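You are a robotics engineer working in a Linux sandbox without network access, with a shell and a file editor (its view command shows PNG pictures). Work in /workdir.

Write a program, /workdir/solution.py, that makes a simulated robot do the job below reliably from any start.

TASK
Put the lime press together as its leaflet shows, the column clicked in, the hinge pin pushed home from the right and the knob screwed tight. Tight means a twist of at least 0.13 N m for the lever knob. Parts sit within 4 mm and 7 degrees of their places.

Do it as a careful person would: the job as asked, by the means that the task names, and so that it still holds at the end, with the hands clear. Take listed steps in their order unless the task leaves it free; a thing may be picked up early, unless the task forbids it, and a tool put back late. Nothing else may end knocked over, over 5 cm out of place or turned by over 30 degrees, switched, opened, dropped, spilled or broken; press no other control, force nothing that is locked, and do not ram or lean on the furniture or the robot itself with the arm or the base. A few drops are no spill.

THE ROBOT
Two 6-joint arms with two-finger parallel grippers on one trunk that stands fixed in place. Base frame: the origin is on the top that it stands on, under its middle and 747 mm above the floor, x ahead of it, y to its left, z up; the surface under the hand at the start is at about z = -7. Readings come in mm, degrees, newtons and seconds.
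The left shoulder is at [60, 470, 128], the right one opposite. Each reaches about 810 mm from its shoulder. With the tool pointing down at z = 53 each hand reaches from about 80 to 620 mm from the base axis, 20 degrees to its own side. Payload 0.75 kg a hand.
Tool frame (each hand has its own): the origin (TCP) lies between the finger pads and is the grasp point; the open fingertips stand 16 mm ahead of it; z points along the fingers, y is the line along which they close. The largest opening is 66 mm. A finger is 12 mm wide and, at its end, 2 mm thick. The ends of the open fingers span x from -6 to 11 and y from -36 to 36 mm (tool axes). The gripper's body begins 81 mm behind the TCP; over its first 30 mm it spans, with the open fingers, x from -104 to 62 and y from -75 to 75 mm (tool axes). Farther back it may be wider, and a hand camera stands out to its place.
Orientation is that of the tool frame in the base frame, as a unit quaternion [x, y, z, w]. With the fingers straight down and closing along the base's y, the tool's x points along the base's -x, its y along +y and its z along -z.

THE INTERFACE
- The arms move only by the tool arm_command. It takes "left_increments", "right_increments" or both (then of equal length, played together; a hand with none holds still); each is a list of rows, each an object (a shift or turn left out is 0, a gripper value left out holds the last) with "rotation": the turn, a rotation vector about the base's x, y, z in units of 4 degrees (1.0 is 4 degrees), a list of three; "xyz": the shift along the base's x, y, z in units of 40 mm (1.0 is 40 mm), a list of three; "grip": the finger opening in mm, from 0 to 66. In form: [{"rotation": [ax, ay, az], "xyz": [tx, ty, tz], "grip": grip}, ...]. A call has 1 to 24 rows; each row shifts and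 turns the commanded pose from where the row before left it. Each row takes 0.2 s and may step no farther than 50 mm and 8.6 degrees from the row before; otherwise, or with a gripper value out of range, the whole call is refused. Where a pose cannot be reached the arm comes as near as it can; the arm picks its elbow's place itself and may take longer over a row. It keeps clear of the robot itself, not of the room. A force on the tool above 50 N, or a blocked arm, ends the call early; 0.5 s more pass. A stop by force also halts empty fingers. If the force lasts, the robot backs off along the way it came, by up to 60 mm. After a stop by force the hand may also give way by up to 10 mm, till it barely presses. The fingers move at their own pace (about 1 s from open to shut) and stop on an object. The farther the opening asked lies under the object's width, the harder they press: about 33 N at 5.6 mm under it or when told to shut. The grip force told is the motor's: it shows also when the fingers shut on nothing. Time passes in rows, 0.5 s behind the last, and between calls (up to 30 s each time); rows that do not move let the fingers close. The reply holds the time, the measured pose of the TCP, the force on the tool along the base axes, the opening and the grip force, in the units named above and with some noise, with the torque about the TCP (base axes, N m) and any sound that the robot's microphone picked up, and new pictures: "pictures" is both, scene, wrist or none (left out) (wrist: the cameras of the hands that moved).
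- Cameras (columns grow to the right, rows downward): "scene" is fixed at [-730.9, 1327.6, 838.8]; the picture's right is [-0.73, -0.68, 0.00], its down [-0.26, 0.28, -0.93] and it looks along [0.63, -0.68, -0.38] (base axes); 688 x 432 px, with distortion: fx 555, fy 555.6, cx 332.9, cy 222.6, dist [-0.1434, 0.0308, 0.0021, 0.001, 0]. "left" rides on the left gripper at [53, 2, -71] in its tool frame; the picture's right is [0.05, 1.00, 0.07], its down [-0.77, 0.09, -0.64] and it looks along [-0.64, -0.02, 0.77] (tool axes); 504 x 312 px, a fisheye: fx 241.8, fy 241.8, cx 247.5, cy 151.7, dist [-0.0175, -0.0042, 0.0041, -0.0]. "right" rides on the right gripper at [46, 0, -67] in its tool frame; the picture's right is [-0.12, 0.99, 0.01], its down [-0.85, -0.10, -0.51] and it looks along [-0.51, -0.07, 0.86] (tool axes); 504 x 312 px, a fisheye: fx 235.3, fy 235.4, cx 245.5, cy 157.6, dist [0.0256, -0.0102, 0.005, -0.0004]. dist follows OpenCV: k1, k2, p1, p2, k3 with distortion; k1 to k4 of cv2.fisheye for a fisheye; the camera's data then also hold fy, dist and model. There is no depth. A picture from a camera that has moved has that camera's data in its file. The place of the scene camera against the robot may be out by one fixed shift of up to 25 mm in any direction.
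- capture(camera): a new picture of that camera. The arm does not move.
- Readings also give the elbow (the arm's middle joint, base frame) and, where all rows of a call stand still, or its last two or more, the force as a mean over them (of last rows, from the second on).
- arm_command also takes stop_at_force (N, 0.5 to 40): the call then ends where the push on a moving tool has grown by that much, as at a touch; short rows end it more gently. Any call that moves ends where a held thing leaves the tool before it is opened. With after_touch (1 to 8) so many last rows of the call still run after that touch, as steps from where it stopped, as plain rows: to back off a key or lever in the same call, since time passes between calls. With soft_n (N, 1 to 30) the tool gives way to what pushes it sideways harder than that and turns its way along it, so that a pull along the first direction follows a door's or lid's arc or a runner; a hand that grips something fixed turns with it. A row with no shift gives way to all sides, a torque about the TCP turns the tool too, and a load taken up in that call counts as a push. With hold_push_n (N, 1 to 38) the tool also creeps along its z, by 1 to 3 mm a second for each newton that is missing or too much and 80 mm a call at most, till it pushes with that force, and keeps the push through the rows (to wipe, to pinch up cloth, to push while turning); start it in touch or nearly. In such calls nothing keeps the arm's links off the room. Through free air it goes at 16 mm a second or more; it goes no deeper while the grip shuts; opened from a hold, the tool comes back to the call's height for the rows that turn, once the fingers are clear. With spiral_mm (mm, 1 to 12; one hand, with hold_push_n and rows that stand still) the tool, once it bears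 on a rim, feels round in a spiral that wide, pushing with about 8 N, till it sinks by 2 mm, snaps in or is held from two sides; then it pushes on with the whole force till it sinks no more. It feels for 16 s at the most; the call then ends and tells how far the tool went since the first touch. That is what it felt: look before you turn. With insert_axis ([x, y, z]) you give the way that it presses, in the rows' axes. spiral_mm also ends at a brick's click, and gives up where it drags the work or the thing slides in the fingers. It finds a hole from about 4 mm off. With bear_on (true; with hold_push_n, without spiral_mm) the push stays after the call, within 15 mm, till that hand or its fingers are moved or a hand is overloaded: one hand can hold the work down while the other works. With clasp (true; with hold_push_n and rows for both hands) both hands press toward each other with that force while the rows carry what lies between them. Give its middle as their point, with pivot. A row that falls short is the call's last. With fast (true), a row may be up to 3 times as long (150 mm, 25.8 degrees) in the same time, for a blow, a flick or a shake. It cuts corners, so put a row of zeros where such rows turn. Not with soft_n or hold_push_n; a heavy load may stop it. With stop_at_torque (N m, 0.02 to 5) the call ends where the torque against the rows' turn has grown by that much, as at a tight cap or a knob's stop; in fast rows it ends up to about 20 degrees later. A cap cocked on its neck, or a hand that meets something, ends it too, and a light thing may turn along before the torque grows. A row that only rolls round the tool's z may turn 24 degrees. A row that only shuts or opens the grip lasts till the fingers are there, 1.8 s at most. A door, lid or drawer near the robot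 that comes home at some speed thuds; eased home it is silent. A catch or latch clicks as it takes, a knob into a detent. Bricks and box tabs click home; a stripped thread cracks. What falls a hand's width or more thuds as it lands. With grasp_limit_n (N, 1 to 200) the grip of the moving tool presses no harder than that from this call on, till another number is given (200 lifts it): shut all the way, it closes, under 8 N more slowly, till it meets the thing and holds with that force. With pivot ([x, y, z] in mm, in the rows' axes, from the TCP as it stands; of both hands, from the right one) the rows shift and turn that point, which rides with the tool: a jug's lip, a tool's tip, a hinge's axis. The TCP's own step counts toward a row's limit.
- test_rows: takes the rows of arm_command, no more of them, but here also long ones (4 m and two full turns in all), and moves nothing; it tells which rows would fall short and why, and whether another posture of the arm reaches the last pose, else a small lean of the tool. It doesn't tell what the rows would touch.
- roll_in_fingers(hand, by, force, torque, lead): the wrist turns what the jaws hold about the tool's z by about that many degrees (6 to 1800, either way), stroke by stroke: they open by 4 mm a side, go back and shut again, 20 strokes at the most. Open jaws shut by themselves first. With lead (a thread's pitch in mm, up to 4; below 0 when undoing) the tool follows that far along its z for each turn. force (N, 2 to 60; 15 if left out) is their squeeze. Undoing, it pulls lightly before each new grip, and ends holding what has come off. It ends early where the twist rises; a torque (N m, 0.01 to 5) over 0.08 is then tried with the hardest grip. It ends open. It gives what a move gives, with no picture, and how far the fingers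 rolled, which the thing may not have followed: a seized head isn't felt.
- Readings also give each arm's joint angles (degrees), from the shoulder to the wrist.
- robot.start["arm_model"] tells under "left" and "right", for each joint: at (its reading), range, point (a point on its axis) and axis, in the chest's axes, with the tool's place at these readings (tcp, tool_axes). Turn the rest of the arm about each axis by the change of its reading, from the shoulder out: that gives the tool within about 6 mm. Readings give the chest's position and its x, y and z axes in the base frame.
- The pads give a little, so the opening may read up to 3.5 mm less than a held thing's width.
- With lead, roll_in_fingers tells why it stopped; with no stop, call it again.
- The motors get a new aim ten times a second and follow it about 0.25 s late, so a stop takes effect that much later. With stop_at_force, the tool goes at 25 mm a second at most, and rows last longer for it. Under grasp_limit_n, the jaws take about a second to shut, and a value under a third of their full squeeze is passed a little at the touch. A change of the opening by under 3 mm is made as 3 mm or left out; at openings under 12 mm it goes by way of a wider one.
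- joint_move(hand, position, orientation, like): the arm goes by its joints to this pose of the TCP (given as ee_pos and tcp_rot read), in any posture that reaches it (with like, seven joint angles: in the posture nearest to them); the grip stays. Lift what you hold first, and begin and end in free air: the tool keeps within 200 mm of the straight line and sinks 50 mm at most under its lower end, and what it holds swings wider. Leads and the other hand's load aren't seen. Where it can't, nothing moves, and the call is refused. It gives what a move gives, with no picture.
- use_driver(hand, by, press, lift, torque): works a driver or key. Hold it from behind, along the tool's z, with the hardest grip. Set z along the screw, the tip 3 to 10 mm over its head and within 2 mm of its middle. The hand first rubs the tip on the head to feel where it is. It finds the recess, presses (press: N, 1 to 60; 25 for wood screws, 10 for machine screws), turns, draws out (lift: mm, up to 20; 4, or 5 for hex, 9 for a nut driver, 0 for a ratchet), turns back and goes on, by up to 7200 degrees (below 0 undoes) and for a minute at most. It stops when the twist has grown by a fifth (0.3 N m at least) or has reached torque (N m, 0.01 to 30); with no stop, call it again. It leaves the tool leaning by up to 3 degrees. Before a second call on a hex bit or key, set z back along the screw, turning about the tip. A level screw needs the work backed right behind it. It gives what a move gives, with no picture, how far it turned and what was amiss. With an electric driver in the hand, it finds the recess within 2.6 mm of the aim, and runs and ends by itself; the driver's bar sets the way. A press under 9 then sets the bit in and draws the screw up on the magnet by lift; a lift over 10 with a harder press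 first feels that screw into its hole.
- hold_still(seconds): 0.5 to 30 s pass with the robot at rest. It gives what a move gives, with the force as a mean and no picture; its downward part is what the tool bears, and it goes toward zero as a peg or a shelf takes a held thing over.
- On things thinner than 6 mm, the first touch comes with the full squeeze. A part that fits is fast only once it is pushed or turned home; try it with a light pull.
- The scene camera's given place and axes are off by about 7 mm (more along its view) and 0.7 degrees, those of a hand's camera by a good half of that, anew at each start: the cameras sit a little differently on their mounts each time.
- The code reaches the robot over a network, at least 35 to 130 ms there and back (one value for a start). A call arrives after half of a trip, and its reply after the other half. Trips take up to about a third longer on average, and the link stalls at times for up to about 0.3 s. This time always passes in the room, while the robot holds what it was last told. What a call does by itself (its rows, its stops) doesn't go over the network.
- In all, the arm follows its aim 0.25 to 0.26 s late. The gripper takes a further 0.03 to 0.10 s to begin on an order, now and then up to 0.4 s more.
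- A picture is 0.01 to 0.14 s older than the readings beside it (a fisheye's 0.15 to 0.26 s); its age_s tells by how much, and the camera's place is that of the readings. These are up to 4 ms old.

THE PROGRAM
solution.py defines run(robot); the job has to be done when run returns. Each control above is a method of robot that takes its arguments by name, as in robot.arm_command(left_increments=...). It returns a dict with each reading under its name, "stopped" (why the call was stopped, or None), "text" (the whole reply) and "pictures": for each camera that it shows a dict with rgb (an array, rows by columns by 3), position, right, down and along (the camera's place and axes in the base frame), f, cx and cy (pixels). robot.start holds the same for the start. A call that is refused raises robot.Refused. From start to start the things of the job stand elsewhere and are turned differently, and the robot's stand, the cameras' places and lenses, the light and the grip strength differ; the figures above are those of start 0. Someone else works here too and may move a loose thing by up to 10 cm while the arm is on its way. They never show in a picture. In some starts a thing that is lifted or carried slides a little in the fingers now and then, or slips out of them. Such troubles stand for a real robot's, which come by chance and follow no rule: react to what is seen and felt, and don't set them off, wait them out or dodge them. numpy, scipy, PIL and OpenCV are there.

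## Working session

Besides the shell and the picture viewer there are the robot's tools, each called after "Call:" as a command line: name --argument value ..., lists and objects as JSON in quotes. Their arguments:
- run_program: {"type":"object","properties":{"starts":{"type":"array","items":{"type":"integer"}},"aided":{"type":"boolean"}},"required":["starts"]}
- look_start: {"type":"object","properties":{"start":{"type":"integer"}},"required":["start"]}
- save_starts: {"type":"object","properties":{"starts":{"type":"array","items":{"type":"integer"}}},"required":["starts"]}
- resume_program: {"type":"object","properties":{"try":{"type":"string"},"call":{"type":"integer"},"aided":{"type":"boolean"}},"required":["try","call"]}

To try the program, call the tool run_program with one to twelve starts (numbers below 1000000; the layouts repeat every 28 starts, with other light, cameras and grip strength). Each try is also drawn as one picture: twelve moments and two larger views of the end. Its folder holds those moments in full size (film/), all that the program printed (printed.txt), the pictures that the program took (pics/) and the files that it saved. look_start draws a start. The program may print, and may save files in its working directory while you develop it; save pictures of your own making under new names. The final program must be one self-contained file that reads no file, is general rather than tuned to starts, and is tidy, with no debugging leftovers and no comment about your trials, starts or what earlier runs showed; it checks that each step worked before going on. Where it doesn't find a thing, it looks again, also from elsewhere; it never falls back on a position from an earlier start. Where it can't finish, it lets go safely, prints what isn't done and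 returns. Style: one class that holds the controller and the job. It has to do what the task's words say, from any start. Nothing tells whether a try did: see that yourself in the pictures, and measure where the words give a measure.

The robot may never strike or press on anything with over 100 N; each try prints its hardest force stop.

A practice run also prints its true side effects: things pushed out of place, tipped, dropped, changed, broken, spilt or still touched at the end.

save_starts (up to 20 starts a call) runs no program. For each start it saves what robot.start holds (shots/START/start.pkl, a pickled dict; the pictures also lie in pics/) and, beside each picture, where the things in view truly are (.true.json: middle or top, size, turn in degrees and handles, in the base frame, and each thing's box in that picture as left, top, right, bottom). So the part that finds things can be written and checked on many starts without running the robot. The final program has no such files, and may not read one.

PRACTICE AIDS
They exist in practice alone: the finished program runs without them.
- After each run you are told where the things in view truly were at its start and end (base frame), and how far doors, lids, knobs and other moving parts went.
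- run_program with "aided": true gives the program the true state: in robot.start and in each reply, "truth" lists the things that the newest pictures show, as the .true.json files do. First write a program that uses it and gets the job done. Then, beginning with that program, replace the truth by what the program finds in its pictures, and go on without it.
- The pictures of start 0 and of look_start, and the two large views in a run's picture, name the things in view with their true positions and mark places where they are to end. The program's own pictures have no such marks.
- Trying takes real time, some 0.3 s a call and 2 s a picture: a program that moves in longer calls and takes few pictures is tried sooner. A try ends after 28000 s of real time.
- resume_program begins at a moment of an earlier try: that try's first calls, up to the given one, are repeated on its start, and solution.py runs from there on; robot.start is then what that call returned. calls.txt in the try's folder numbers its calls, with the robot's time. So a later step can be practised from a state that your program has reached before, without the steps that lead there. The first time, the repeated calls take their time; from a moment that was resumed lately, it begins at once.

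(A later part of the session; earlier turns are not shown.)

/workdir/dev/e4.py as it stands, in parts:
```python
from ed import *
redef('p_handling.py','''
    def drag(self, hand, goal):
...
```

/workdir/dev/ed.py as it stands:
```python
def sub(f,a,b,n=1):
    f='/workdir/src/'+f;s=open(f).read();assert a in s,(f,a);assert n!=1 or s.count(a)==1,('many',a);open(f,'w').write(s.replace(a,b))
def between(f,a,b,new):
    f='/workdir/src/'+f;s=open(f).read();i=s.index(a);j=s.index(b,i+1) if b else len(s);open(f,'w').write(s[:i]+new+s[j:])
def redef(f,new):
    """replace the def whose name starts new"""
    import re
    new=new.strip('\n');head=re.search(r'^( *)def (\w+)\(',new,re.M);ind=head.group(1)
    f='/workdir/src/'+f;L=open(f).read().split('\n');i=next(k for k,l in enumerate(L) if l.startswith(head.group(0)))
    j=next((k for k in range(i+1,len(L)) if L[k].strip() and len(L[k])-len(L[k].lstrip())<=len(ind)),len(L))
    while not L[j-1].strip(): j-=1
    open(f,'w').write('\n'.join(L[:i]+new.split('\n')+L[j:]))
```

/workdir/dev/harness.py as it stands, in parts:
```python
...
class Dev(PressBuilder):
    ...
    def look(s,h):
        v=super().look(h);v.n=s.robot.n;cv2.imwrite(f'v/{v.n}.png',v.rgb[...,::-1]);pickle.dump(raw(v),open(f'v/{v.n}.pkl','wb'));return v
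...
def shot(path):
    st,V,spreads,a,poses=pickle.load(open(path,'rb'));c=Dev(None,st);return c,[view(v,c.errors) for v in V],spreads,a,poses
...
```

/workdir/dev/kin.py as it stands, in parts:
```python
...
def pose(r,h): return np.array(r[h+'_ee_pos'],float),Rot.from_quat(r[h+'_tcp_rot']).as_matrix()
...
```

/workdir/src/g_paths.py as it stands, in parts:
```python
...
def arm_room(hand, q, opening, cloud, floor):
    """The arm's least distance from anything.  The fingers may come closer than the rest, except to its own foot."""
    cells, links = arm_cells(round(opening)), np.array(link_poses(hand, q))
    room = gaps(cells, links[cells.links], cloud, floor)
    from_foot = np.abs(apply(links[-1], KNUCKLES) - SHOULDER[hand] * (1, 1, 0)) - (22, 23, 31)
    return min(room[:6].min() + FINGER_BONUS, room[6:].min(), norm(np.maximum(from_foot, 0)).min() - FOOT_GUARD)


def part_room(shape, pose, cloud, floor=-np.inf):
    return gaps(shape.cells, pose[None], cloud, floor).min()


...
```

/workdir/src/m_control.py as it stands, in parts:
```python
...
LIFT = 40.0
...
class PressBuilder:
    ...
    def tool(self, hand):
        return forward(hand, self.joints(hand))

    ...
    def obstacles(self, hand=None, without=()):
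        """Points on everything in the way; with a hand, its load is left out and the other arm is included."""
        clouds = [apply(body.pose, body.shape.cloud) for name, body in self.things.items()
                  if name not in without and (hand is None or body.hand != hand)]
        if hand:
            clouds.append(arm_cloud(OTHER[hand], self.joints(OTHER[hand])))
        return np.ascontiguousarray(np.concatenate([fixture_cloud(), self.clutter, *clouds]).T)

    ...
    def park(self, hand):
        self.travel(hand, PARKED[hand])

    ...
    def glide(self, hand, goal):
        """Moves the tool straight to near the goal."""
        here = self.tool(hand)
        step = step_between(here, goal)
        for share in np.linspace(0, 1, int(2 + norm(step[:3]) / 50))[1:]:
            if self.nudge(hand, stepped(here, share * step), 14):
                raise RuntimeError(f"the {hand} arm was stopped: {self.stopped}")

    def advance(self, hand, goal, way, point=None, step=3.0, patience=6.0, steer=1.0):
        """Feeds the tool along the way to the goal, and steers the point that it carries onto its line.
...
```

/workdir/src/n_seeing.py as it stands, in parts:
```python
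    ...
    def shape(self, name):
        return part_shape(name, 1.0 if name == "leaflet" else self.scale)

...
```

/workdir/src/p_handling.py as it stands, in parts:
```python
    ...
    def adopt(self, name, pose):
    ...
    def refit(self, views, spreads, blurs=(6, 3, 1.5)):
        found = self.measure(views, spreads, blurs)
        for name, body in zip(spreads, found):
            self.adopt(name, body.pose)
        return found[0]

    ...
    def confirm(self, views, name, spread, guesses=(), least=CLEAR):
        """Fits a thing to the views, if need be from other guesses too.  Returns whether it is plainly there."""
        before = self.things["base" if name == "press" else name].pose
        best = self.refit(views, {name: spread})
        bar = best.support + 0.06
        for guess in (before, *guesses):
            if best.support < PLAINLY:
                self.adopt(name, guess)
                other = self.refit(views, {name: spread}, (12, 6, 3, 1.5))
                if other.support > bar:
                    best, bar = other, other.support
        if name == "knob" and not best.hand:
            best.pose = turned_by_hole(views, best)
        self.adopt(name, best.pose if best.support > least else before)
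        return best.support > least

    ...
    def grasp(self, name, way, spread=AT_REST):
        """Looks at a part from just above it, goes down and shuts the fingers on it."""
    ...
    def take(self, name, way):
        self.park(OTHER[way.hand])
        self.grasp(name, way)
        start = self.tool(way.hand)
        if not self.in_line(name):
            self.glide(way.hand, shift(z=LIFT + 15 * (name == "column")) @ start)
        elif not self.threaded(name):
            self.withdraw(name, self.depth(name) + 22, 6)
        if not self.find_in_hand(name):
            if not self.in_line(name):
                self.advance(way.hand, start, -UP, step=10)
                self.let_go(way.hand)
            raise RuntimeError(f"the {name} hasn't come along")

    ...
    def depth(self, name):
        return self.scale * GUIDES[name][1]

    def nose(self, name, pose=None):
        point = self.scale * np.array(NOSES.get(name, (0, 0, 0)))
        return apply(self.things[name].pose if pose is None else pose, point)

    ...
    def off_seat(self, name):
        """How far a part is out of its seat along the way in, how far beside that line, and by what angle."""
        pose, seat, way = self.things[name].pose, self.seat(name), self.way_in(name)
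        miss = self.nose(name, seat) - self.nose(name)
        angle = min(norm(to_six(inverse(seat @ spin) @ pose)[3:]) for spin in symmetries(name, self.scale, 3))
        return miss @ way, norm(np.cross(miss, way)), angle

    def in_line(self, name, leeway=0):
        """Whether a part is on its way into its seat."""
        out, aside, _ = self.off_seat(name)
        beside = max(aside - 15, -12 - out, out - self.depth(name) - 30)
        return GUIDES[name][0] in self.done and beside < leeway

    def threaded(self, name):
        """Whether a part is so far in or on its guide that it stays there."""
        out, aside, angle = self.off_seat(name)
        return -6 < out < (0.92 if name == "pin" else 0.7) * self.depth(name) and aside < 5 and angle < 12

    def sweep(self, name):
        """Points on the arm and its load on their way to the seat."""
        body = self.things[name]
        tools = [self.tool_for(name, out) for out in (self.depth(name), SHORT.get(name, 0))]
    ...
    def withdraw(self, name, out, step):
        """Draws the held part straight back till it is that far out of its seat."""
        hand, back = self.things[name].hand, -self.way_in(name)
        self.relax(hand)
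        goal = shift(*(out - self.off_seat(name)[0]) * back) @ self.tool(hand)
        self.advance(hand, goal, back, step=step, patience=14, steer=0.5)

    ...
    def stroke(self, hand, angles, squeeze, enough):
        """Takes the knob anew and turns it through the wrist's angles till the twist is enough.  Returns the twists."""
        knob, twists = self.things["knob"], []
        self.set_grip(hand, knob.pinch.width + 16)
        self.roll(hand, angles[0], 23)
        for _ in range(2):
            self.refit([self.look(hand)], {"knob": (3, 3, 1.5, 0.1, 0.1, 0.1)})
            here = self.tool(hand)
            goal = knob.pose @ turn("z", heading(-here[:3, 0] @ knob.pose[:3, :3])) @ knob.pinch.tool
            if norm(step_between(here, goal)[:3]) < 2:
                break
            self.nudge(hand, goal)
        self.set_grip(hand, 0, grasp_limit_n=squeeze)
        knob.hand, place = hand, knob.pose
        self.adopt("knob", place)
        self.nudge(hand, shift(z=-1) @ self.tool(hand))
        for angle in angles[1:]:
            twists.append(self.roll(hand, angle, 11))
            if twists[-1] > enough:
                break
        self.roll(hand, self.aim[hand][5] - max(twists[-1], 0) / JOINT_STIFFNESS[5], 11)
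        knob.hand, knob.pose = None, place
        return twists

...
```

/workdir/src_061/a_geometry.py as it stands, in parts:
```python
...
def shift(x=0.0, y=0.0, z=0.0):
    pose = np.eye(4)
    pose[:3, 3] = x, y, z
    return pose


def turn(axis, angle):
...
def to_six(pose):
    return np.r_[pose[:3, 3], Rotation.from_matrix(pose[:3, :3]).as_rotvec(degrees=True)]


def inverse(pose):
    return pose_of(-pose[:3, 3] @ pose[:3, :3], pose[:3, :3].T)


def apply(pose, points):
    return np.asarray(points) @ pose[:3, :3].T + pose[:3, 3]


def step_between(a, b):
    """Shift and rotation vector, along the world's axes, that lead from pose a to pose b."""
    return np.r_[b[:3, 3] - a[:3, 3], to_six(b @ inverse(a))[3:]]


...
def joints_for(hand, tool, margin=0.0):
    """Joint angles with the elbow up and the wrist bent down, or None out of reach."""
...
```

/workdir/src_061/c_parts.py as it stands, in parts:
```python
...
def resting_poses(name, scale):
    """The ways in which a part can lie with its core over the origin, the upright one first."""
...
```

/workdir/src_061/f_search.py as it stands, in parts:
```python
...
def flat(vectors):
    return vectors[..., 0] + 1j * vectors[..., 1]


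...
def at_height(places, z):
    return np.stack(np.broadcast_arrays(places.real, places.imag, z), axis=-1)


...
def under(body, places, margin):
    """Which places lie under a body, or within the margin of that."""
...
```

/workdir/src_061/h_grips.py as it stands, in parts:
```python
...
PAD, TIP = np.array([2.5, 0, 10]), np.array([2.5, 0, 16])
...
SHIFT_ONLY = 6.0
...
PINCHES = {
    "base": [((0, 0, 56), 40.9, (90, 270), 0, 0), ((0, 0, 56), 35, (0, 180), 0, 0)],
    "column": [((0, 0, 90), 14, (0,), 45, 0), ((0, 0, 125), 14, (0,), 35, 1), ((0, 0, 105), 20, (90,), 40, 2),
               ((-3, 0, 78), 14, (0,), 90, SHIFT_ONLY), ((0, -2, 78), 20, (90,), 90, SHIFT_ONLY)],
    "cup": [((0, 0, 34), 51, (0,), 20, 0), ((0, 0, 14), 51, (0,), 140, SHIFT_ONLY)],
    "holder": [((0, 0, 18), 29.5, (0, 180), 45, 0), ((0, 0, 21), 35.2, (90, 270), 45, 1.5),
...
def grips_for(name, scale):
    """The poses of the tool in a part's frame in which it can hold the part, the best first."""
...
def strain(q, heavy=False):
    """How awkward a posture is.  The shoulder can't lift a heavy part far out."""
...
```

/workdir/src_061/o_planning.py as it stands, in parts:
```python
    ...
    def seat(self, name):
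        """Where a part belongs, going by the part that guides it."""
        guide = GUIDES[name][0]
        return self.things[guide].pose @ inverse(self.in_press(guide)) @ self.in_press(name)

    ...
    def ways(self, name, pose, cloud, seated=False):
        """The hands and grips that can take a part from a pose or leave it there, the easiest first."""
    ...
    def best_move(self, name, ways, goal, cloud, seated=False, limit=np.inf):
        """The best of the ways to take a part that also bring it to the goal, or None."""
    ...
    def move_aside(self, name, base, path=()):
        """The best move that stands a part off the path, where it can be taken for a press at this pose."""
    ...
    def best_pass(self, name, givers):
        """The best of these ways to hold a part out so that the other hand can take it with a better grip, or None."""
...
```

View /tmp/a.png

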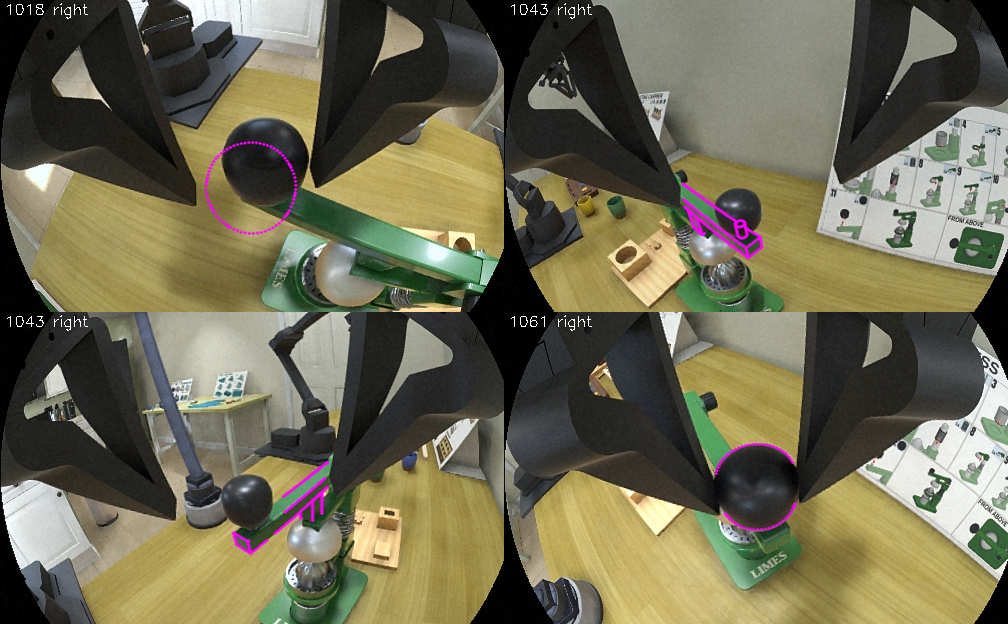

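```bash
cd /workdir && cat src/o_planning.py; sed -n 1,55p src/h_grips.py; grep -n -A4 "^GUIDES\|^LEDGES\|^SHORT\|^NOSES" src/c_parts.py | cut -d- -f2- | head -24
```

```text
    # ------------------------------------------------------------ planning

    def in_press(self, name):
        return in_press(name, self.scale)

    def seat(self, name):
        """Where a part belongs, going by the part that guides it."""
        guide = GUIDES[name][0]
        return self.things[guide].pose @ inverse(self.in_press(guide)) @ self.in_press(name)

    def reach(self, hand, name, pose, grip, cloud, seated=False, limit=np.inf):
        """The cost of taking or leaving a part at a pose with a grip, and the part's turn that suits this best."""
        way = -pose[:3, 0] if seated and name == "pin" else UP
        if seated and name == "pin" and way[1] * np.sign(SHOULDER[hand][1]) < -0.15:
            return np.inf, None  # The arm that backs the press would have to cross this one.
        short = SHORT.get(name, 0) * seated
        lift = self.scale * GUIDES[name][1] + 22 - short if seated else LIFT + 15 * (name == "column")
        poses = [pose @ spin for spin in symmetries(name, self.scale)]
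        for failed in () if seated else self.failed_grips:
            poses = [pose for pose in poses if np.abs((pose @ grip.tool - failed) / (0.3, 0.3, 0.3, 25)).max() > 1]
        tools = [shift(*short * way) @ pose @ grip.tool for pose in poses]
        opening = min(grip.width + 6, OPEN) if seated else grip.opening
        cost, index = easiest(hand, tools, lift * way, opening, cloud, self.table, limit, name == "head")
        return cost, None if index is None else poses[index]

    def ways(self, name, pose, cloud, seated=False):
        """The hands and grips that can take a part from a pose or leave it there, the easiest first."""
        ways = []
        for hand, grip in itertools.product(HANDS, grips_for(name, self.scale)):
            if not seated or grip.cost < SHIFT_ONLY:
                cost, turned = self.reach(hand, name, pose, grip, cloud, seated)
                if turned is not None:
                    ways.append(Record(hand=hand, grip=grip, start=turned, cost=cost + grip.cost))
        return sorted(ways, key=lambda way: way.cost)

    def way_held(self, name):
        body = self.things[name]
        return Record(hand=body.hand, grip=Record(**{**vars(body.pinch), "tool": inverse(body.grip)}), cost=0)

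    def best_move(self, name, ways, goal, cloud, seated=False, limit=np.inf):
        """The best of the ways to take a part that also bring it to the goal, or None."""
        best = None
        for way in ways:
            if way.cost < limit and (not seated or way.grip.cost < SHIFT_ONLY):
                cost, turned = self.reach(way.hand, name, goal, way.grip, cloud, seated, limit - way.cost)
                if turned is not None:
                    limit = way.cost + cost
                    best = Record(**{**vars(way), "cost": limit, "spin": inverse(goal) @ turned, "goal": turned})
        return best

    def press_before(self, name, base):
        """Points on the press, as far as it is built before this part, and on what stays round it."""
        earlier = ["base", *SEATS][:list(SEATS).index(name) + 1]
        clouds = [apply(base @ self.in_press(other), self.shape(other).cloud).T for other in earlier]
        return np.concatenate([self.obstacles(without=["base", *SEATS]), *clouds], axis=1)

    def site_for_press(self):
        """A path for the base to where both arms can work on the press, and the parts that lie in its way."""
        loose = [name for name in SEATS if name != "column"]
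        fixed = self.obstacles(without=["base", *loose]).T
        clouds = [apply(self.things[name].pose, self.shape(name).cloud) for name in loose]
        routes = slides(self.things["base"], [fixed[fixed[:, 2] < self.table + 100], *clouds])
        ways = {name: self.ways(name, self.things[name].pose, self.after(name)) for name in SEATS}
        effort = routes.steps / 6 + 2 * (routes.steps > 0) + 999 * (routes.met & 1)
        effort += sum(DETOUR[name] * (routes.met >> bit & 1) for bit, name in enumerate(loose, 1))
        effort += (np.maximum(210 - np.abs(routes.origins), 0) / 30) ** 2
        stretch = 0
        for hand, ahead, easy in (("left", BOWL_X, 560), ("left", 0, 540), ("right", 0, 490), ("right", STUD_X, 430)):
            reach = np.abs(routes.origins + ahead * routes.turns - flat(SHOULDER[hand]))
            stretch += (np.maximum(reach - easy, 0) / 40) ** 2
        sites = []
        for node in np.argsort(effort + stretch)[:4000]:
            if len(sites) < 36 and effort[node] < 99 and all(
                    np.hypot(abs(routes.origins[node] - routes.origins[site.node]) / 55,
                             abs(routes.turns[node] - routes.turns[site.node]) / 0.33) > 1 for site in sites):
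                site = Record(node=node, path=[], cost=effort[node],
                              blocking=[name for bit, name in enumerate(loose, 1) if routes.met[node] >> bit & 1])
                while node >= 0:
                    site.path.insert(0, shift(*at_height(routes.origins[node], self.table))
                                     @ turn("z", np.angle(routes.turns[node], deg=True)))
                    node = routes.before[node]
                self.rate_site(site, ways, min((other.cost for other in sites), default=np.inf))
                sites.append(site)
        return min(sites, key=lambda site: site.cost)

    def after(self, name):
        """Points on what still lies about when it is this part's turn."""
        return self.obstacles(without=["base", *SEATS][:list(SEATS).index(name) + 2])

    def rate_site(self, site, ways, limit):
        """Adds the cost of fitting the parts at a site, and notes those that the press would hem in."""
        base = site.path[-1]
        for name in SEATS:
            if site.cost < limit:
                site.cost += self.fitting_cost(name, base, None if name in site.blocking else ways[name])
        for name in SEATS:
            if site.cost < limit and ways[name] and name not in site.blocking:
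                cloud = np.concatenate([self.after(name), *(self.press_before(name, base @ turn("z", off))
                                                            for off in (-5, 5))], axis=1)
                cramped = self.ways(name, self.things[name].pose, cloud)
                if not cramped or cramped[0].cost > ways[name][0].cost + DETOUR[name]:
                    site.blocking.append(name)
                    site.cost += DETOUR[name]

    def fitting_cost(self, name, base, ways):
        """How hard it is to fit a part to a press at this pose: in one of these ways, or else by a detour."""
        seat, cloud = base @ self.in_press(name), self.press_before(name, base)
        any_way = [Record(hand=hand, grip=grip, cost=grip.cost)
                   for grip in grips_for(name, self.scale) for hand in HANDS]
        best = self.best_move(name, any_way, seat, cloud, True)
        if not best or ways is None:
            return best.cost if best else 100
        direct = self.best_move(name, ways, seat, cloud, True, best.cost + DETOUR[name])
        return direct.cost if direct else best.cost + DETOUR[name]

    def move_aside(self, name, base, path=()):
        """The best move that stands a part off the path, where it can be taken for a press at this pose."""
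        cloud = np.concatenate([self.obstacles(without=[name]),
                                *(apply(pose, self.shape("base").cloud[::3]).T for pose in path[::-3])], axis=1)
        body = self.things[name]
        taking = [self.way_held(name)] if body.hand else self.ways(name, body.pose, self.obstacles(without=[name]))
        seating = self.ways(name, base @ self.in_press(name), self.press_before(name, base), True)
        taking, seating = ([way for hand in HANDS for way in [way for way in ways if way.hand == hand][:6]]
                           for ways in (taking, seating))
        here, best, limit = flat(self.things[name].pose[:3, 3]), None, np.inf
        for place in sorted(lattice(120 - 480j, 560 + 330j, 30).ravel(), key=lambda place: abs(place - here)):
            for yaw in range(0, 360, 360 if name in ROUND else 30) if taking and seating else ():
                toll = abs(place - here) / 200
                if toll + min(way.cost for way in taking) + min(way.cost for way in seating) > limit - 0.5:
                    break
                goal = shift(*at_height(place, self.table)) @ turn("z", yaw) @ resting_poses(name, self.scale)[0]
                room = part_room(self.shape(name), goal, cloud)
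                toll += (FAR - room) / 12
                onward = room > 18 and self.best_move(name, seating, goal, cloud, limit=limit - toll)
                move = onward and self.best_move(name, taking, goal, cloud, limit=limit - toll - onward.cost)
                if move:
                    best, limit = move, toll + onward.cost + move.cost
                    best.onward = onward.cost
        return best

    def best_pass(self, name, givers):
        """The best of these ways to hold a part out so that the other hand can take it with a better grip, or None."""
        cloud, options = self.obstacles(without=[name]), []
        # How the round knob lies in the fingers hardly shows, so the table has to set it upright.
        seating = [] if name == "knob" else self.ways(name, self.seat(name), cloud, True)
        seating = {(way.hand, id(way.grip)): way for way in seating}
        grips = [grip for grip in grips_for(name, self.scale) if grip.cost < SHIFT_ONLY]
        for giver, grip, spin in itertools.product(givers, grips, symmetries(name, self.scale, 30)):
            onward = seating.get((OTHER[giver.hand], id(grip)))
            angle = angle_between(giver.grip.tool[:3, 2], (spin @ grip.tool)[:3, 2])
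            cost = giver.cost + (onward.cost if onward else grip.cost + 12) + ((angle - 115) / 30) ** 2
            options.append(Record(cost=cost, giver=giver, hand=OTHER[giver.hand], grip=grip, spin=spin, onward=onward))
        for option in sorted(options, key=lambda option: option.cost):
            given, taken = option.giver.grip, option.spin @ option.grip.tool
            fingers = np.concatenate([apply(given.tool, hand_cloud(round(given.width) + more)) for more in (0, 8)]).T
            if all(hand_fits(taken @ shift(z=-back), opening, fingers, 3) for back, opening in (
                    (0, option.grip.width), (0, option.grip.opening), (20, option.grip.opening), (BACK_OFF, OPEN))):
                option.pose = self.meeting(name, {option.giver.hand: given.tool, option.hand: taken}, cloud)
                if option.pose is not None:
                    return option
        return None

    def meeting(self, name, tools, cloud):
        """The pose of a part that suits both arms best for holding it with these tools, or None."""
        options = []
        for pose in meeting_poses(tools["left"], tools["right"]):
            pose = shift(*pose[:3, 3] - apply(pose, self.shape(name).middle)) @ pose
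            postures = [(hand, joints_for(hand, pose @ tools[hand] @ shift(z=-back), 8))
                        for hand in HANDS for back in (0, BACK_OFF)]
            options.append((sum(strain(q, True) for _, q in postures) / 2 + pose[2, 3] / 100, pose, postures))
        for cost, pose, postures in sorted(options, key=lambda option: option[0]):
            if cost < 16 and part_room(self.shape(name), pose, cloud) > 30 and all(
                    arm_room(hand, q, OPEN, cloud, self.table) > 30 for hand, q in postures):
                return pose
        return None



# ---------------------------------------------------------------- ways to hold the parts

PAD, TIP = np.array([2.5, 0, 10]), np.array([2.5, 0, 16])
BACK_OFF = 45.0
# A grip with this demerit serves only to shift a part on the table.
SHIFT_ONLY = 6.0
# The spot between the pads, the width there, the headings and the best tilt of the tool, and the grip's demerit.
PINCHES = {
    "base": [((0, 0, 56), 40.9, (90, 270), 0, 0), ((0, 0, 56), 35, (0, 180), 0, 0)],
    "column": [((0, 0, 90), 14, (0,), 45, 0), ((0, 0, 125), 14, (0,), 35, 1), ((0, 0, 105), 20, (90,), 40, 2),
               ((-3, 0, 78), 14, (0,), 90, SHIFT_ONLY), ((0, -2, 78), 20, (90,), 90, SHIFT_ONLY)],
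    "cup": [((0, 0, 34), 51, (0,), 20, 0), ((0, 0, 14), 51, (0,), 140, SHIFT_ONLY)],
    "holder": [((0, 0, 18), 29.5, (0, 180), 45, 0), ((0, 0, 21), 35.2, (90, 270), 45, 1.5),
               ((32, 0, 9), 17.8, (0, 180), 20, SHIFT_ONLY),
               *((apply(shift(BOWL_X) @ turn("z", way), (0, 29.4, 9)), 9, (way, way + 180), 20, SHIFT_ONLY)
                 for way in range(-180, 1, 45))],
    "funnel": [((0, 0, 34), 58.8, (0,), 10, 0), *(((0, y, 37), 1.9, (0,), 5, 1) for y in (-28.45, 28.45)),
               ((0, 0, 29), 58.8, (0,), 180, SHIFT_ONLY), ((0, 0, -2), 9.4, (0,), 180, 2 * SHIFT_ONLY)],
    "cone": [((0, 0, 10), 36.4, (0,), 15, 0), ((0, 0, 1), 53, (0,), 140, SHIFT_ONLY)],
    "spring": [((0, 0, 31), 30.8, (0,), 30, 0)],
    "head": [((45, 0, 26), 18, (0, 180), 20, 0), ((0, 0, 19), 29.5, (0, 180), 25, 5),
             ((BOWL_X, 0, 10), 55.2, (45, 135, 225, 315), 20, SHIFT_ONLY),
             ((0, 0, 12), 35.2, (90, 270), 130, SHIFT_ONLY)],
    "lever": [*(((x, 0, 31), 14.8, (0, 180), 30, ((x - 62) / 22) ** 2) for x in (40, 55, 76, 100, 120)),
              ((75.75, -1.5, 14), 16.5, (90,), 90, SHIFT_ONLY), ((75.75, 1.5, 14), 16.5, (270,), 90, SHIFT_ONLY)],
    "pin": [((-7, 0, 9.3), 17.6, (0,), 0, 0), ((-7, 0, 9.3), 17.6, (180,), 0, 2),
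            *(((x, 0, 10), 5.8, (0, 180), 0, SHIFT_ONLY) for x in (10, 22)),
            ((9.15, 0, 10), 45.7, (90, 270), 0, 2 * SHIFT_ONLY)],
    "knob": [((-2.5, 0, 16.5), 31.2, (0,), 0, 0)],
}


def hand_fits(tool, opening, cloud, margin=1.5):
    """Whether the fingers stay this far from the cloud, and the rest of the hand a little farther."""
    room = gaps(hand_shape(round(opening)).cells, tool[None], cloud, -np.inf)
    return room[:6].min() > margin and room[6:].min() > margin + 5.5


@functools.cache
def grips_for(name, scale):
    """The poses of the tool in a part's frame in which it can hold the part, the best first."""
    cloud, grips = part_shape(name, scale).cloud.T, []
    for spot, width, headings, best, demerit in PINCHES[name]:
        opening = min(scale * width + 9, 66)
        for way, tilt in itertools.product(headings, range(-180, 180, 10)):
            tool = shift(*scale * np.array(spot)) @ turn("z", way) @ turn("y", -best - tilt) @ DOWN @ shift(*-PAD)
            if hand_fits(tool, opening, cloud):
                slant = SHIFT_ONLY if tilt and name == "knob" else min((tilt / 18) ** 2, SHIFT_ONLY)
                grips.append(Record(tool=tool, width=scale * width, opening=opening,
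                                    cost=demerit + slant + abs(tilt) / 100))
    return sorted(grips, key=lambda grip: grip.cost)


14:GUIDES = {"column": ("base", 30), "cup": ("base", 3), "holder": ("column", 136), "funnel": ("holder", 26),
          "cone": ("funnel", 10), "spring": ("column", 110), "head": ("column", 66), "lever": ("column", 22.4),
          "pin": ("lever", 32), "knob": ("lever", 12)}
# How deep in its guide a part may still catch on a ledge, and whether it fits closely along and across the press.
18:LEDGES = {"column": (1, 1, 1), "holder": (14, 1, 1), "spring": (14, 1, 1), "head": (14, 1, 1), "lever": (1, 0, 1),
          "cone": (1, 0, 0), "knob": (0, 0, 0)}
# How far from its seat the fingers leave a part at the latest.
21:SHORT = {"column": 4.0, "holder": 4.0, "pin": 12.0}
# The point of a part that goes in first, where that is not its origin.
23:NOSES = {"lever": (0, 0, 11.6), "pin": (32, 0, PIN_RADIUS)}
TONES = {"base": GREEN, "holder": GREEN, "head": GREEN, "lever": GREEN, "pin": BLACK, "knob": BLACK}
ROUND, HINGED = ("cup", "funnel", "cone", "spring", "knob"), ("lever", "pin", "knob")
```

```bash
cd /workdir/dev && sed -n 66,95p ../src/h_grips.py; cat > t44.py <<'E'
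from harness import *
c=Dev(None,'/workdir/runs/067_start112/state_stock_732.pkl');n='lever';b=c.things[n]
print(b.pose.round(2),len(c.failed_grips))
cloud=c.obstacles(without=[n]);W=c.ways(n,b.pose,cloud)
for w in W[:10]: print(w.hand,round(w.cost,1),to_six(w.grip.tool).round(),w.grip.width)
print([r[2].round(2) for r in resting_poses(n,c.scale)])
for g in grips_for(n,c.scale):
    T=b.pose@g.tool
    if T[2,2]<-0.8:
        q=joints_for('left',T);print(to_six(g.tool).round(),round(g.cost,1),apply(T,TIP).round(1),c.table,q is not None and (round(strain(q),1),round(arm_room('left',q,g.opening,cloud,c.table),1)))
E
python t44.py; python show.py 067_start112 732
```

```text
def easiest(hand, tools, lift, opening, cloud, floor, limit=np.inf, heavy=False):
    """Which of the tool's poses is easiest to reach, also backed off and lifted: its cost and its index."""
    options = []
    for index, tool in enumerate(tools):
        if tool[2, 2] < -0.3 and strain(joints_for(hand, tool, 5)) < limit:
            stations = (tool, tool @ shift(z=-BACK_OFF), shift(*lift) @ tool, shift(*lift / 2) @ tool)
            postures = [joints_for(hand, station, 5) for station in stations]
            options.append((max(strain(q, heavy) for q in postures), index, postures))
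    best = None
    for cost, index, postures in sorted(options):
        total = cost
        for q in postures:
            if total < limit:
                room = arm_room(hand, q, opening, cloud, floor - 1)
                total = max(total, cost + (max(18 - room, 0) / 6) ** 2 if room > 9 else np.inf)
        if total < limit:
            limit, best = total, index
    return (np.inf, None) if best is None else (limit, best)


def meeting_poses(left, right):
    """Poses of a part, high between the arms, in which the two tools that hold it point toward each other."""
    sides = np.array([right[:3, 2] - left[:3, 2], right[:3, 2] + left[:3, 2] + 0.01 * left[:3, 0]])
    facing = pose_of((0, 0, 0), Rotation.align_vectors([(0, 1, 0), -UP], unit(sides))[0].as_matrix())
    return [shift(x, 0, z) @ turn("y", lean) @ turn("x", slope) @ facing
            for x, z, lean, slope in itertools.product((180, 300, 420), (150, 250, 350), (-40, 0, 40), (-20, 0, 20))]
[[  0.41   0.01  -0.91 530.92]
 [ -0.91  -0.03  -0.41 188.64]
 [ -0.03   1.    -0.     6.61]
 [  0.     0.     0.     1.  ]] 0
[array([0., 0., 1., 0.]), array([-0.03,  1.  , -0.  , 12.65]), array([-0.03, -1.  , -0.  , 12.65]), array([ 0.05,  0.  , -1.  , 43.28])]
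[ 79.  12.  17.  69.  69. -69.] 6.0 [550.4 110.8  -0.4] -7.917841700209281 False
[ 79.  12.  15.  62.  62. -74.] 6.4 [549.4 110.3  -0.3] -7.917841700209281 False
[ 79.  12.  14.  54.  54. -78.] 7.4 [548.5 109.9  -0. ] -7.917841700209281 False
[ 79.  11.  12.  47.  47. -81.] 9.1 [547.6 109.5   0.4] -7.917841700209281 False
[ 79.   6.   7.  47. -47.  81.] 13.5 [547.6 109.6  -2.7] -7.917841700209281 False
[ 79.   7.   9.  54. -54.  78.] 13.6 [548.5 110.   -3.1] -7.917841700209281 False
[ 79.   8.  10.  62. -62.  74.] 13.7 [549.4 110.4  -3.4] -7.917841700209281 False
[ 79.   8.  12.  69. -69.  69.] 13.8 [550.3 110.9  -3.5] -7.917841700209281 False
```

View /tmp/a.png

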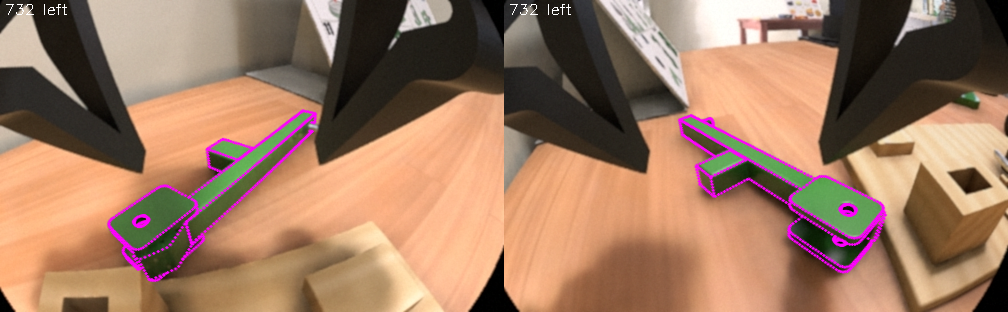

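```bash
cd /workdir/dev && grep -n -A12 "def lever" ../src/c_parts.py | cut -d- -f2-; cat t36.py; nproc
```

```text
from t33 import *
for d in sorted(glob.glob('/workdir/runs/060*'))[int(sys.argv[1])::2]:
    for l in open(d+'/log.txt'):
        w=l.split()
        if 'TIPPED' in l:
            name=w[3];c,V,P=case(d[14:],int(w[0]),name)
            if P is None: print(d[-2:],name,'no truth');continue
            V=[v for i,v in enumerate(V) if not i or norm(v.pose[:3,3]-V[i-1].pose[:3,3])>5];t=time.time();m=flat(apply(c.things[name].pose,c.shape(name).core));A=m+250*np.array([-1-1j,1+1j])
            F=sorted([*c.sightings(name,V,A),*c.sightings(name,V,A,True)],key=lambda b:-b.merit)
            print(d[-2:],name,len(V),f'mv{abs(m-flat(P)):.0f}',*[f'{b.support:.2f}/{b.merit:.2f} d{norm(apply(b.pose,b.shape.middle)-P):.0f} t{np.degrees(np.arccos(b.pose[2,2])):.0f} |' for b in F[:4]],round(time.time()-t),flush=True)
2
```

```bash
cd /workdir/dev && grep -n -A8 '"lever"' ../src/c_parts.py | sed -n '/name == "lever"\|"lever": \[/,+8p' | cut -d- -f2- | head -12; cat > t45.py <<'E'
from harness import *
from multiprocessing import Pool
# coverage of dropped parts: is there a plan?
def f(a):
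    name,seed=a;rng=np.random.default_rng(seed)
    F=sorted(glob.glob(f'/workdir/runs/06[267]_*/state_{name}_[0-9]*.pkl'));c=Dev(None,F[rng.integers(len(F))]);b=c.things[name];b.hand=None;c.failed_grips=[]
    R=resting_poses(name,c.scale);k=seed%len(R);cloud=c.obstacles(without=[name]);a0=flat(apply(b.pose,b.shape.core));a1=flat(c.seat(name)[:3,3])
    for _ in range(200):
        p=a0+rng.random()*(a1-a0)+complex(*rng.normal(0,40,2))
        b.pose=shift(*at_height(p,c.table))@turn('z',360*rng.random())@shift(*-apply(R[k],b.shape.core)*(1,1,0))@R[k]
        if part_room(b.shape,b.pose,cloud)>1 and not any(under(c.things[o],np.array([p]),0)[0] for o in('rack','base')): break
    W=c.ways(name,b.pose,cloud)
    if not W: return name,k,'none',p
    if c.best_move(name,W,c.seat(name),cloud,True): return name,k,'direct',p
    if c.best_pass(name,W[:16]): return name,k,'pass',p
    return name,k,'aside' if c.move_aside(name,c.things['base'].pose) else 'stuck',p
if __name__=='__main__':
    import collections
    for name in sys.argv[2:]:
        R=Pool(2).map(f,[(name,s) for s in range(int(sys.argv[1]))],1)
        for k in sorted({r[1] for r in R}): print(name,k,resting_poses(name,1.0)[k][2,:3].round(1),dict(collections.Counter(r[2] for r in R if r[1]==k)),*[f'{r[3]:.0f}' for r in R if r[1]==k and r[2] in('none','stuck')][:6],flush=True)
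E
time python t45.py 48 lever
```

```text
7.1, 7.1, 0, 25, **green), block(14, 158, -7.4, 7.4, 25, 37, **green),
                  *(moved(upright, pierced(outline(-12.2, 24, 11.6, 37, y, [4] * 4), y + 3.8, (0, 24, 3.3),
                                           tone=GREEN)) for y in (-CHEEK_Y, CHEEK_Y - 3.8)),
                  moved(upright, capped([np.c_[roof, np.full(5, y)] for y in (-7.6, 7.6)], tone=GREEN)),
                  moved(shift(STUD_X), lathe([(0, 37), (3.5, 37), (3.5, 48.6), (0, 48.6)], 16))],
        "pin": [moved(lying, lathe([(0, -13.7), (PIN_RADIUS, -13.7), (PIN_RADIUS, 0), (0, 0)], 24, tone=BLACK)),
                moved(lying, lathe([(0, 0), (2.9, 0), (2.9, 28), (1.6, 32), (0, 32)], 16))],
        "knob": [lathe([(0, 0), (9.4, 0), (12.3, 4), (14.9, 9), (15.6, 14), (15.6, 19), (13.9, 24), (11, 26.8),
                        (6, 29), (0, 29.5)], tone=BLACK)],
lever 0 [0. 0. 1.] {'direct': 9, 'none': 1, 'pass': 2} 493+50j
lever 1 [-0.  1. -0.] {'none': 2, 'pass': 10} 347-190j 560-33j
lever 2 [-0. -1. -0.] {'pass': 10, 'none': 2} 392-81j 524-77j
lever 3 [ 0.  0. -1.] {'pass': 12}
real	0m9.830s
user	0m18.231s
sys	0m0.375s
```

```bash
cd /workdir/dev && python - <<'E'
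from ed import *
sub('h_grips.py','''and the grip's demerit.
PINCHES''','''and the grip's demerit.
# A further angle rolls the tool about the part's length.
PINCHES''')
sub('h_grips.py','''((75.75, 1.5, 14), 16.5, (270,), 90, SHIFT_ONLY)],''','''((75.75, 1.5, 14), 16.5, (270,), 90, SHIFT_ONLY),
              *(((x, -1.5 * side, 31), 12, (0, 180), 20, SHIFT_ONLY + ((x - 62) / 30) ** 2, 90 * side)
                for x in (38, 55, 100, 125) for side in (-1, 1))],''')
sub('h_grips.py','''best, demerit in PINCHES[name]:
        opening = min(scale * width + 9, 66)
''','''best, demerit, *roll in PINCHES[name]:
        opening, place = min(scale * width + 9, 66), shift(*scale * np.array(spot)) @ turn("x", sum(roll))
''')
sub('h_grips.py','''tool = shift(*scale * np.array(spot)) @ turn("z", way)''','''tool = place @ turn("z", way)''')
E
time python t45.py 96 lever column cup holder funnel cone spring head pin knob
```

```text
lever 0 [0. 0. 1.] {'direct': 19, 'none': 1, 'pass': 4} 493+50j
lever 1 [-0.  1. -0.] {'pass': 23, 'none': 1} 399+95j
lever 2 [-0. -1. -0.] {'pass': 23, 'none': 1} 321+9j
lever 3 [ 0.  0. -1.] {'pass': 24}
column 0 [0. 0. 1.] {'direct': 32}
column 1 [ 0. -1.  0.] {'pass': 25, 'none': 7} 461+185j 488+30j 312+76j 389+89j 312+110j 275-160j
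column 2 [1. 0. 0.] {'pass': 13, 'direct': 14, 'none': 5} 495+138j 297-80j 323+35j 481+59j 447-28j
cup 0 [0. 0. 1.] {'direct': 32}
cup 1 [-1.  -0.1  0. ] {'direct': 25, 'pass': 7}
cup 2 [-0.  0. -1.] {'pass': 32}
holder 0 [0. 0. 1.] {'direct': 19, 'pass': 3, 'aside': 2}
holder 1 [-0.2  0.  -1. ] {'pass': 24}
holder 2 [0.2 1.  0. ] {'direct': 4, 'pass': 19, 'stuck': 1} 378-150j
holder 3 [ 0.2 -1.   0. ] {'pass': 19, 'direct': 4, 'none': 1} 458-97j
funnel 0 [0. 0. 1.] {'direct': 32}
funnel 1 [-0.  0. -1.] {'pass': 32}
funnel 2 [-0.5 -0.6  0.7] {'direct': 29, 'pass': 3}
cone 0 [0. 0. 1.] {'direct': 48}
cone 1 [ 0.3  0.9 -0.4] {'pass': 48}
spring 0 [0. 0. 1.] {'direct': 48}
spring 1 [1.  0.1 0. ] {'direct': 47, 'pass': 1}
head 0 [0. 0. 1.] {'direct': 22, 'aside': 1, 'pass': 1}
head 1 [-0.  0. -1.] {'pass': 24}
head 2 [-0.1  0.8 -0.7] {'pass': 24}
head 3 [-0.1 -0.8 -0.7] {'pass': 24}
pin 0 [0. 0. 1.] {'pass': 21, 'none': 3, 'direct': 23, 'aside': 1} 310+1j 353+73j 406+63j
pin 1 [1. 0. 0.] {'pass': 48}
knob 0 [0. 0. 1.] {'aside': 11, 'direct': 13}
knob 1 [ 0.  -0.1 -1. ] {'pass': 24}
knob 2 [-0.8  0.6  0.1] {'pass': 19, 'aside': 3, 'stuck': 2} 232+15j 34-101j
knob 3 [-0.7 -0.1 -0.7] {'pass': 24}
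real	5m40.327s
user	10m11.038s
sys	0m39.039s
```

```bash
cd /workdir/dev && python - <<'E'
from ed import *
sub('h_grips.py','''               ((-3, 0, 78), 14, (0,), 90, SHIFT_ONLY), ((0, -2, 78), 20, (90,), 90, SHIFT_ONLY)],''','''               *(((x, y, z), width, (way,), 90, SHIFT_ONLY + abs(z - 78) / 10)
                 for x, y, width, way in ((-3, 0, 14, 0), (0, -2, 20, 90)) for z in (45, 78, 110, 145))],''')
redef('p_handling.py','''
    def threaded(self, name):
        """Whether a part is so far in or on its guide that it stays there.  The knob can't rest there otherwise."""
        out, aside, angle = self.off_seat(name)
        if name == "knob":
            return self.in_line(name) and out < self.depth(name)
        return -6 < out < (0.92 if name == "pin" else 0.7) * self.depth(name) and aside < 5 and angle < 12
''')
sub('p_handling.py','''        self.park(OTHER[way.hand])
        self.grasp(name, way)
        start = self.tool(way.hand)
        if not self.in_line(name):
            self.glide(way.hand, shift(z=LIFT + 15 * (name == "column")) @ start)
        elif not self.threaded(name):
            self.withdraw(name, self.depth(name) + 22, 6)
''','''        on_press, nose = self.in_line(name), self.nose(name)
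        self.park(OTHER[way.hand])
        self.grasp(name, way)
        start = self.tool(way.hand)
        if on_press:
            self.adopt("press", shift(*self.nose(name) - nose) @ self.things["base"].pose)
            if not self.threaded(name):
                self.withdraw(name, self.depth(name) + 22, 6)
        else:
            self.glide(way.hand, shift(z=LIFT + 15 * (name == "column")) @ start)
''')
sub('p_handling.py','''            if not self.in_line(name):
                self.advance(way.hand, start, -UP, step=10)''','''            if not on_press:
                self.advance(way.hand, start, -UP, step=10)''')
sub('p_handling.py','''            self.refit([self.look(hand)], {"knob": (3, 3, 1.5, 0.1, 0.1, 0.1)})
''','''            guesses = [shift(*at_height(9 * 1j ** k, 0)) @ knob.pose for k in range(4)]
            if not self.confirm([self.look(hand)], "knob", ON_STUD, guesses):
                raise RuntimeError("the knob isn't where it was")
''')
sub('p_handling.py','''        if name == "knob" and not best.hand:''','''        if name == "knob" and not (best.hand or self.in_line(name)):''')
sub('m_control.py','''PECKS = ''','''ON_STUD = (3, 3, 1.5, 0.1, 0.1, 0.1)
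PECKS = ''')
E
cat > t46.py <<'E'
from harness import *
for f in sorted(glob.glob('/workdir/runs/067_start114/v/m10[12]*.pkl')):
    c,V,sp,a,P=shot(f);k=c.things['knob'];b=k.pose
    r=c.confirm(V,'knob',ON_STUD,[shift(*at_height(9*1j**j,0))@b for j in range(4)]);print(f[-10:],r,step_between(b,k.pose).round(1),c.refit(V,{'knob':ON_STUD}).support,np.round(c.off_seat('knob'),1),apply(inverse(c.tool('right')),apply(k.pose,k.shape.middle)).round(1))
E
python t46.py; python calls.py 067_start114 right 1007 1026 | cut -c1-170; python t45.py 60 column
```

```text
/m1018.pkl True [-10.5   0.1   3.8   0.   -0.   -0. ] 0.7469287270787555 [10.8 10.3  0. ] [-1.8 -5.3  6.4]
/m1021.pkl True [-11.4   1.1   1.8  -0.    0.   -0. ] 0.7989745284274983 [10.6 10.2  0. ] [-10.1  -5.6   6. ]
1007 arm_ 1 cmd [-0.2  -0.24 -2.68] pos [331.0, -169.8, 252.2] q [48.22  2.73 82.58 -0.61 85.59  1.51] F [-0.3, -1.8, 7.4] o 31.2 33.1 
1008 arm_ 1 cmd [-0.24 -0.32 -1.52] pos [330.9, -169.9, 252.0] q [48.22  2.73 82.61 -0.61 85.6   1.51] F [2.1, 1.2, 12.0] o 31.2 33.1 
1009 arm_ 1 cmd [-0.04 -0.08 -1.48] pos [330.1, -170.0, 251.7] q [48.32  2.74 82.63 -0.66 85.76  1.51] F [0.2, -0.3, 10.1] o 31.2 32.7 
1010 arm_ 0 cmd  pos [329.5, -170.4, 251.7] q [48.31  2.73 82.62 -0.57 85.97  1.5 ] F [-1.1, -1.6, 9.8] o 31.2 32.3 
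1011 arm_ 3 cmd [0. 0. 0.] pos [329.0, -170.1, 251.1] q [48.37  2.74 82.72 -0.52 85.9   1.59] F [2.3, 1.2, 10.7] o 31.5 11.5 
1012 arm_ 15 cmd [0. 0. 0.] pos [329.3, -168.4, 248.7] q [ 48.7    4.42  80.9   -0.93  88.15 165.1 ] F [-1.2, -0.3, 5.5] o 31.2 10.5 
1013 arm_ 1 cmd [-1.72  0.04 10.44] pos [325.3, -167.5, 250.2] q [ 49.03   5.11  79.61  -0.59  90.24 165.6 ] F [-1.3, -0.9, -5.9] o 31.2 10.1 
1014 arm_ 3 cmd [0. 0. 0.] pos [325.5, -168.6, 250.4] q [ 49.07   5.22  79.4   -0.89  90.7  165.61] F [-3.3, -3.0, -4.2] o 39.0 0.1 
1015 arm_ 3 cmd [0. 0. 0.] pos [326.4, -169.6, 250.3] q [ 48.78   5.21  79.43  -0.71  90.7  165.32] F [-2.3, -2.8, -2.8] o 48.0 0.1 
1016 arm_ 15 cmd [0. 0. 0.] pos [327.4, -170.9, 251.2] q [  48.25    5.05   79.49   -0.08   90.62 -164.57] F [-3.7, -3.5, -3.7] o 48.0 0.0 
1017 hold 0 cmd  pos [327.4, -170.9, 251.2] q [  48.26    5.05   79.49   -0.12   90.64 -164.68] F [-2.1, -2.3, -2.3] o 48.0 0.1 
1019 arm_ 1 cmd [9.12 3.   0.64] pos [334.5, -167.1, 250.6] q [  47.99    7.95   75.71   -0.36   93.43 -165.09] F [-3.9, -5.0, -3.5] o 48.0 0.1 
1020 hold 0 cmd  pos [334.8, -166.8, 250.7] q [  47.99    8.07   75.53   -0.36   93.53 -165.09] F [-3.7, -4.2, -3.2] o 48.0 0.2 
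1022 arm_ 1 cmd [-0.64 -0.8  14.76] pos [338.0, -167.0, 255.7] q [  47.55    8.     74.69   -0.18   93.62 -165.5 ] F [0.7, 0.2, -3.1] o 48.0 0.1 
1023 arm_ 3 cmd [0. 0. 0.] pos [334.1, -160.9, 257.1] q [  48.32    8.05   74.38    0.23   93.37 -165.18] F [1.2, 6.6, 0.1] o 23.1 8.7 
1024 arm_ 1 cmd [-0.04 -0.08 -3.28] pos [334.4, -160.9, 256.9] q [  48.28    8.01   74.48    0.22   93.19 -165.3 ] F [5.3, 9.1, 3.9] o 23.1 9.6 
1025 arm_ 1 cmd [0. 0. 0.] pos [336.4, -163.5, 257.0] q [  47.9     7.95   74.53    0.12   93.26 -155.19] F [3.5, 5.2, 0.5] o 23.1 8.2 
1026 arm_ 4 cmd [0. 0. 0.] pos [342.2, -171.8, 258.9] q [  46.64    7.29   75.05   -0.12   93.03 -119.69] F [-0.3, -0.1, -1.3] o 0.0 25.7 stopped in row 4 (right hand): t
column 0 [0. 0. 1.] {'direct': 20}
column 1 [ 0. -1.  0.] {'pass': 18, 'aside': 1, 'none': 1} 389+89j
column 2 [1. 0. 0.] {'pass': 8, 'direct': 11, 'none': 1} 297-80j
```

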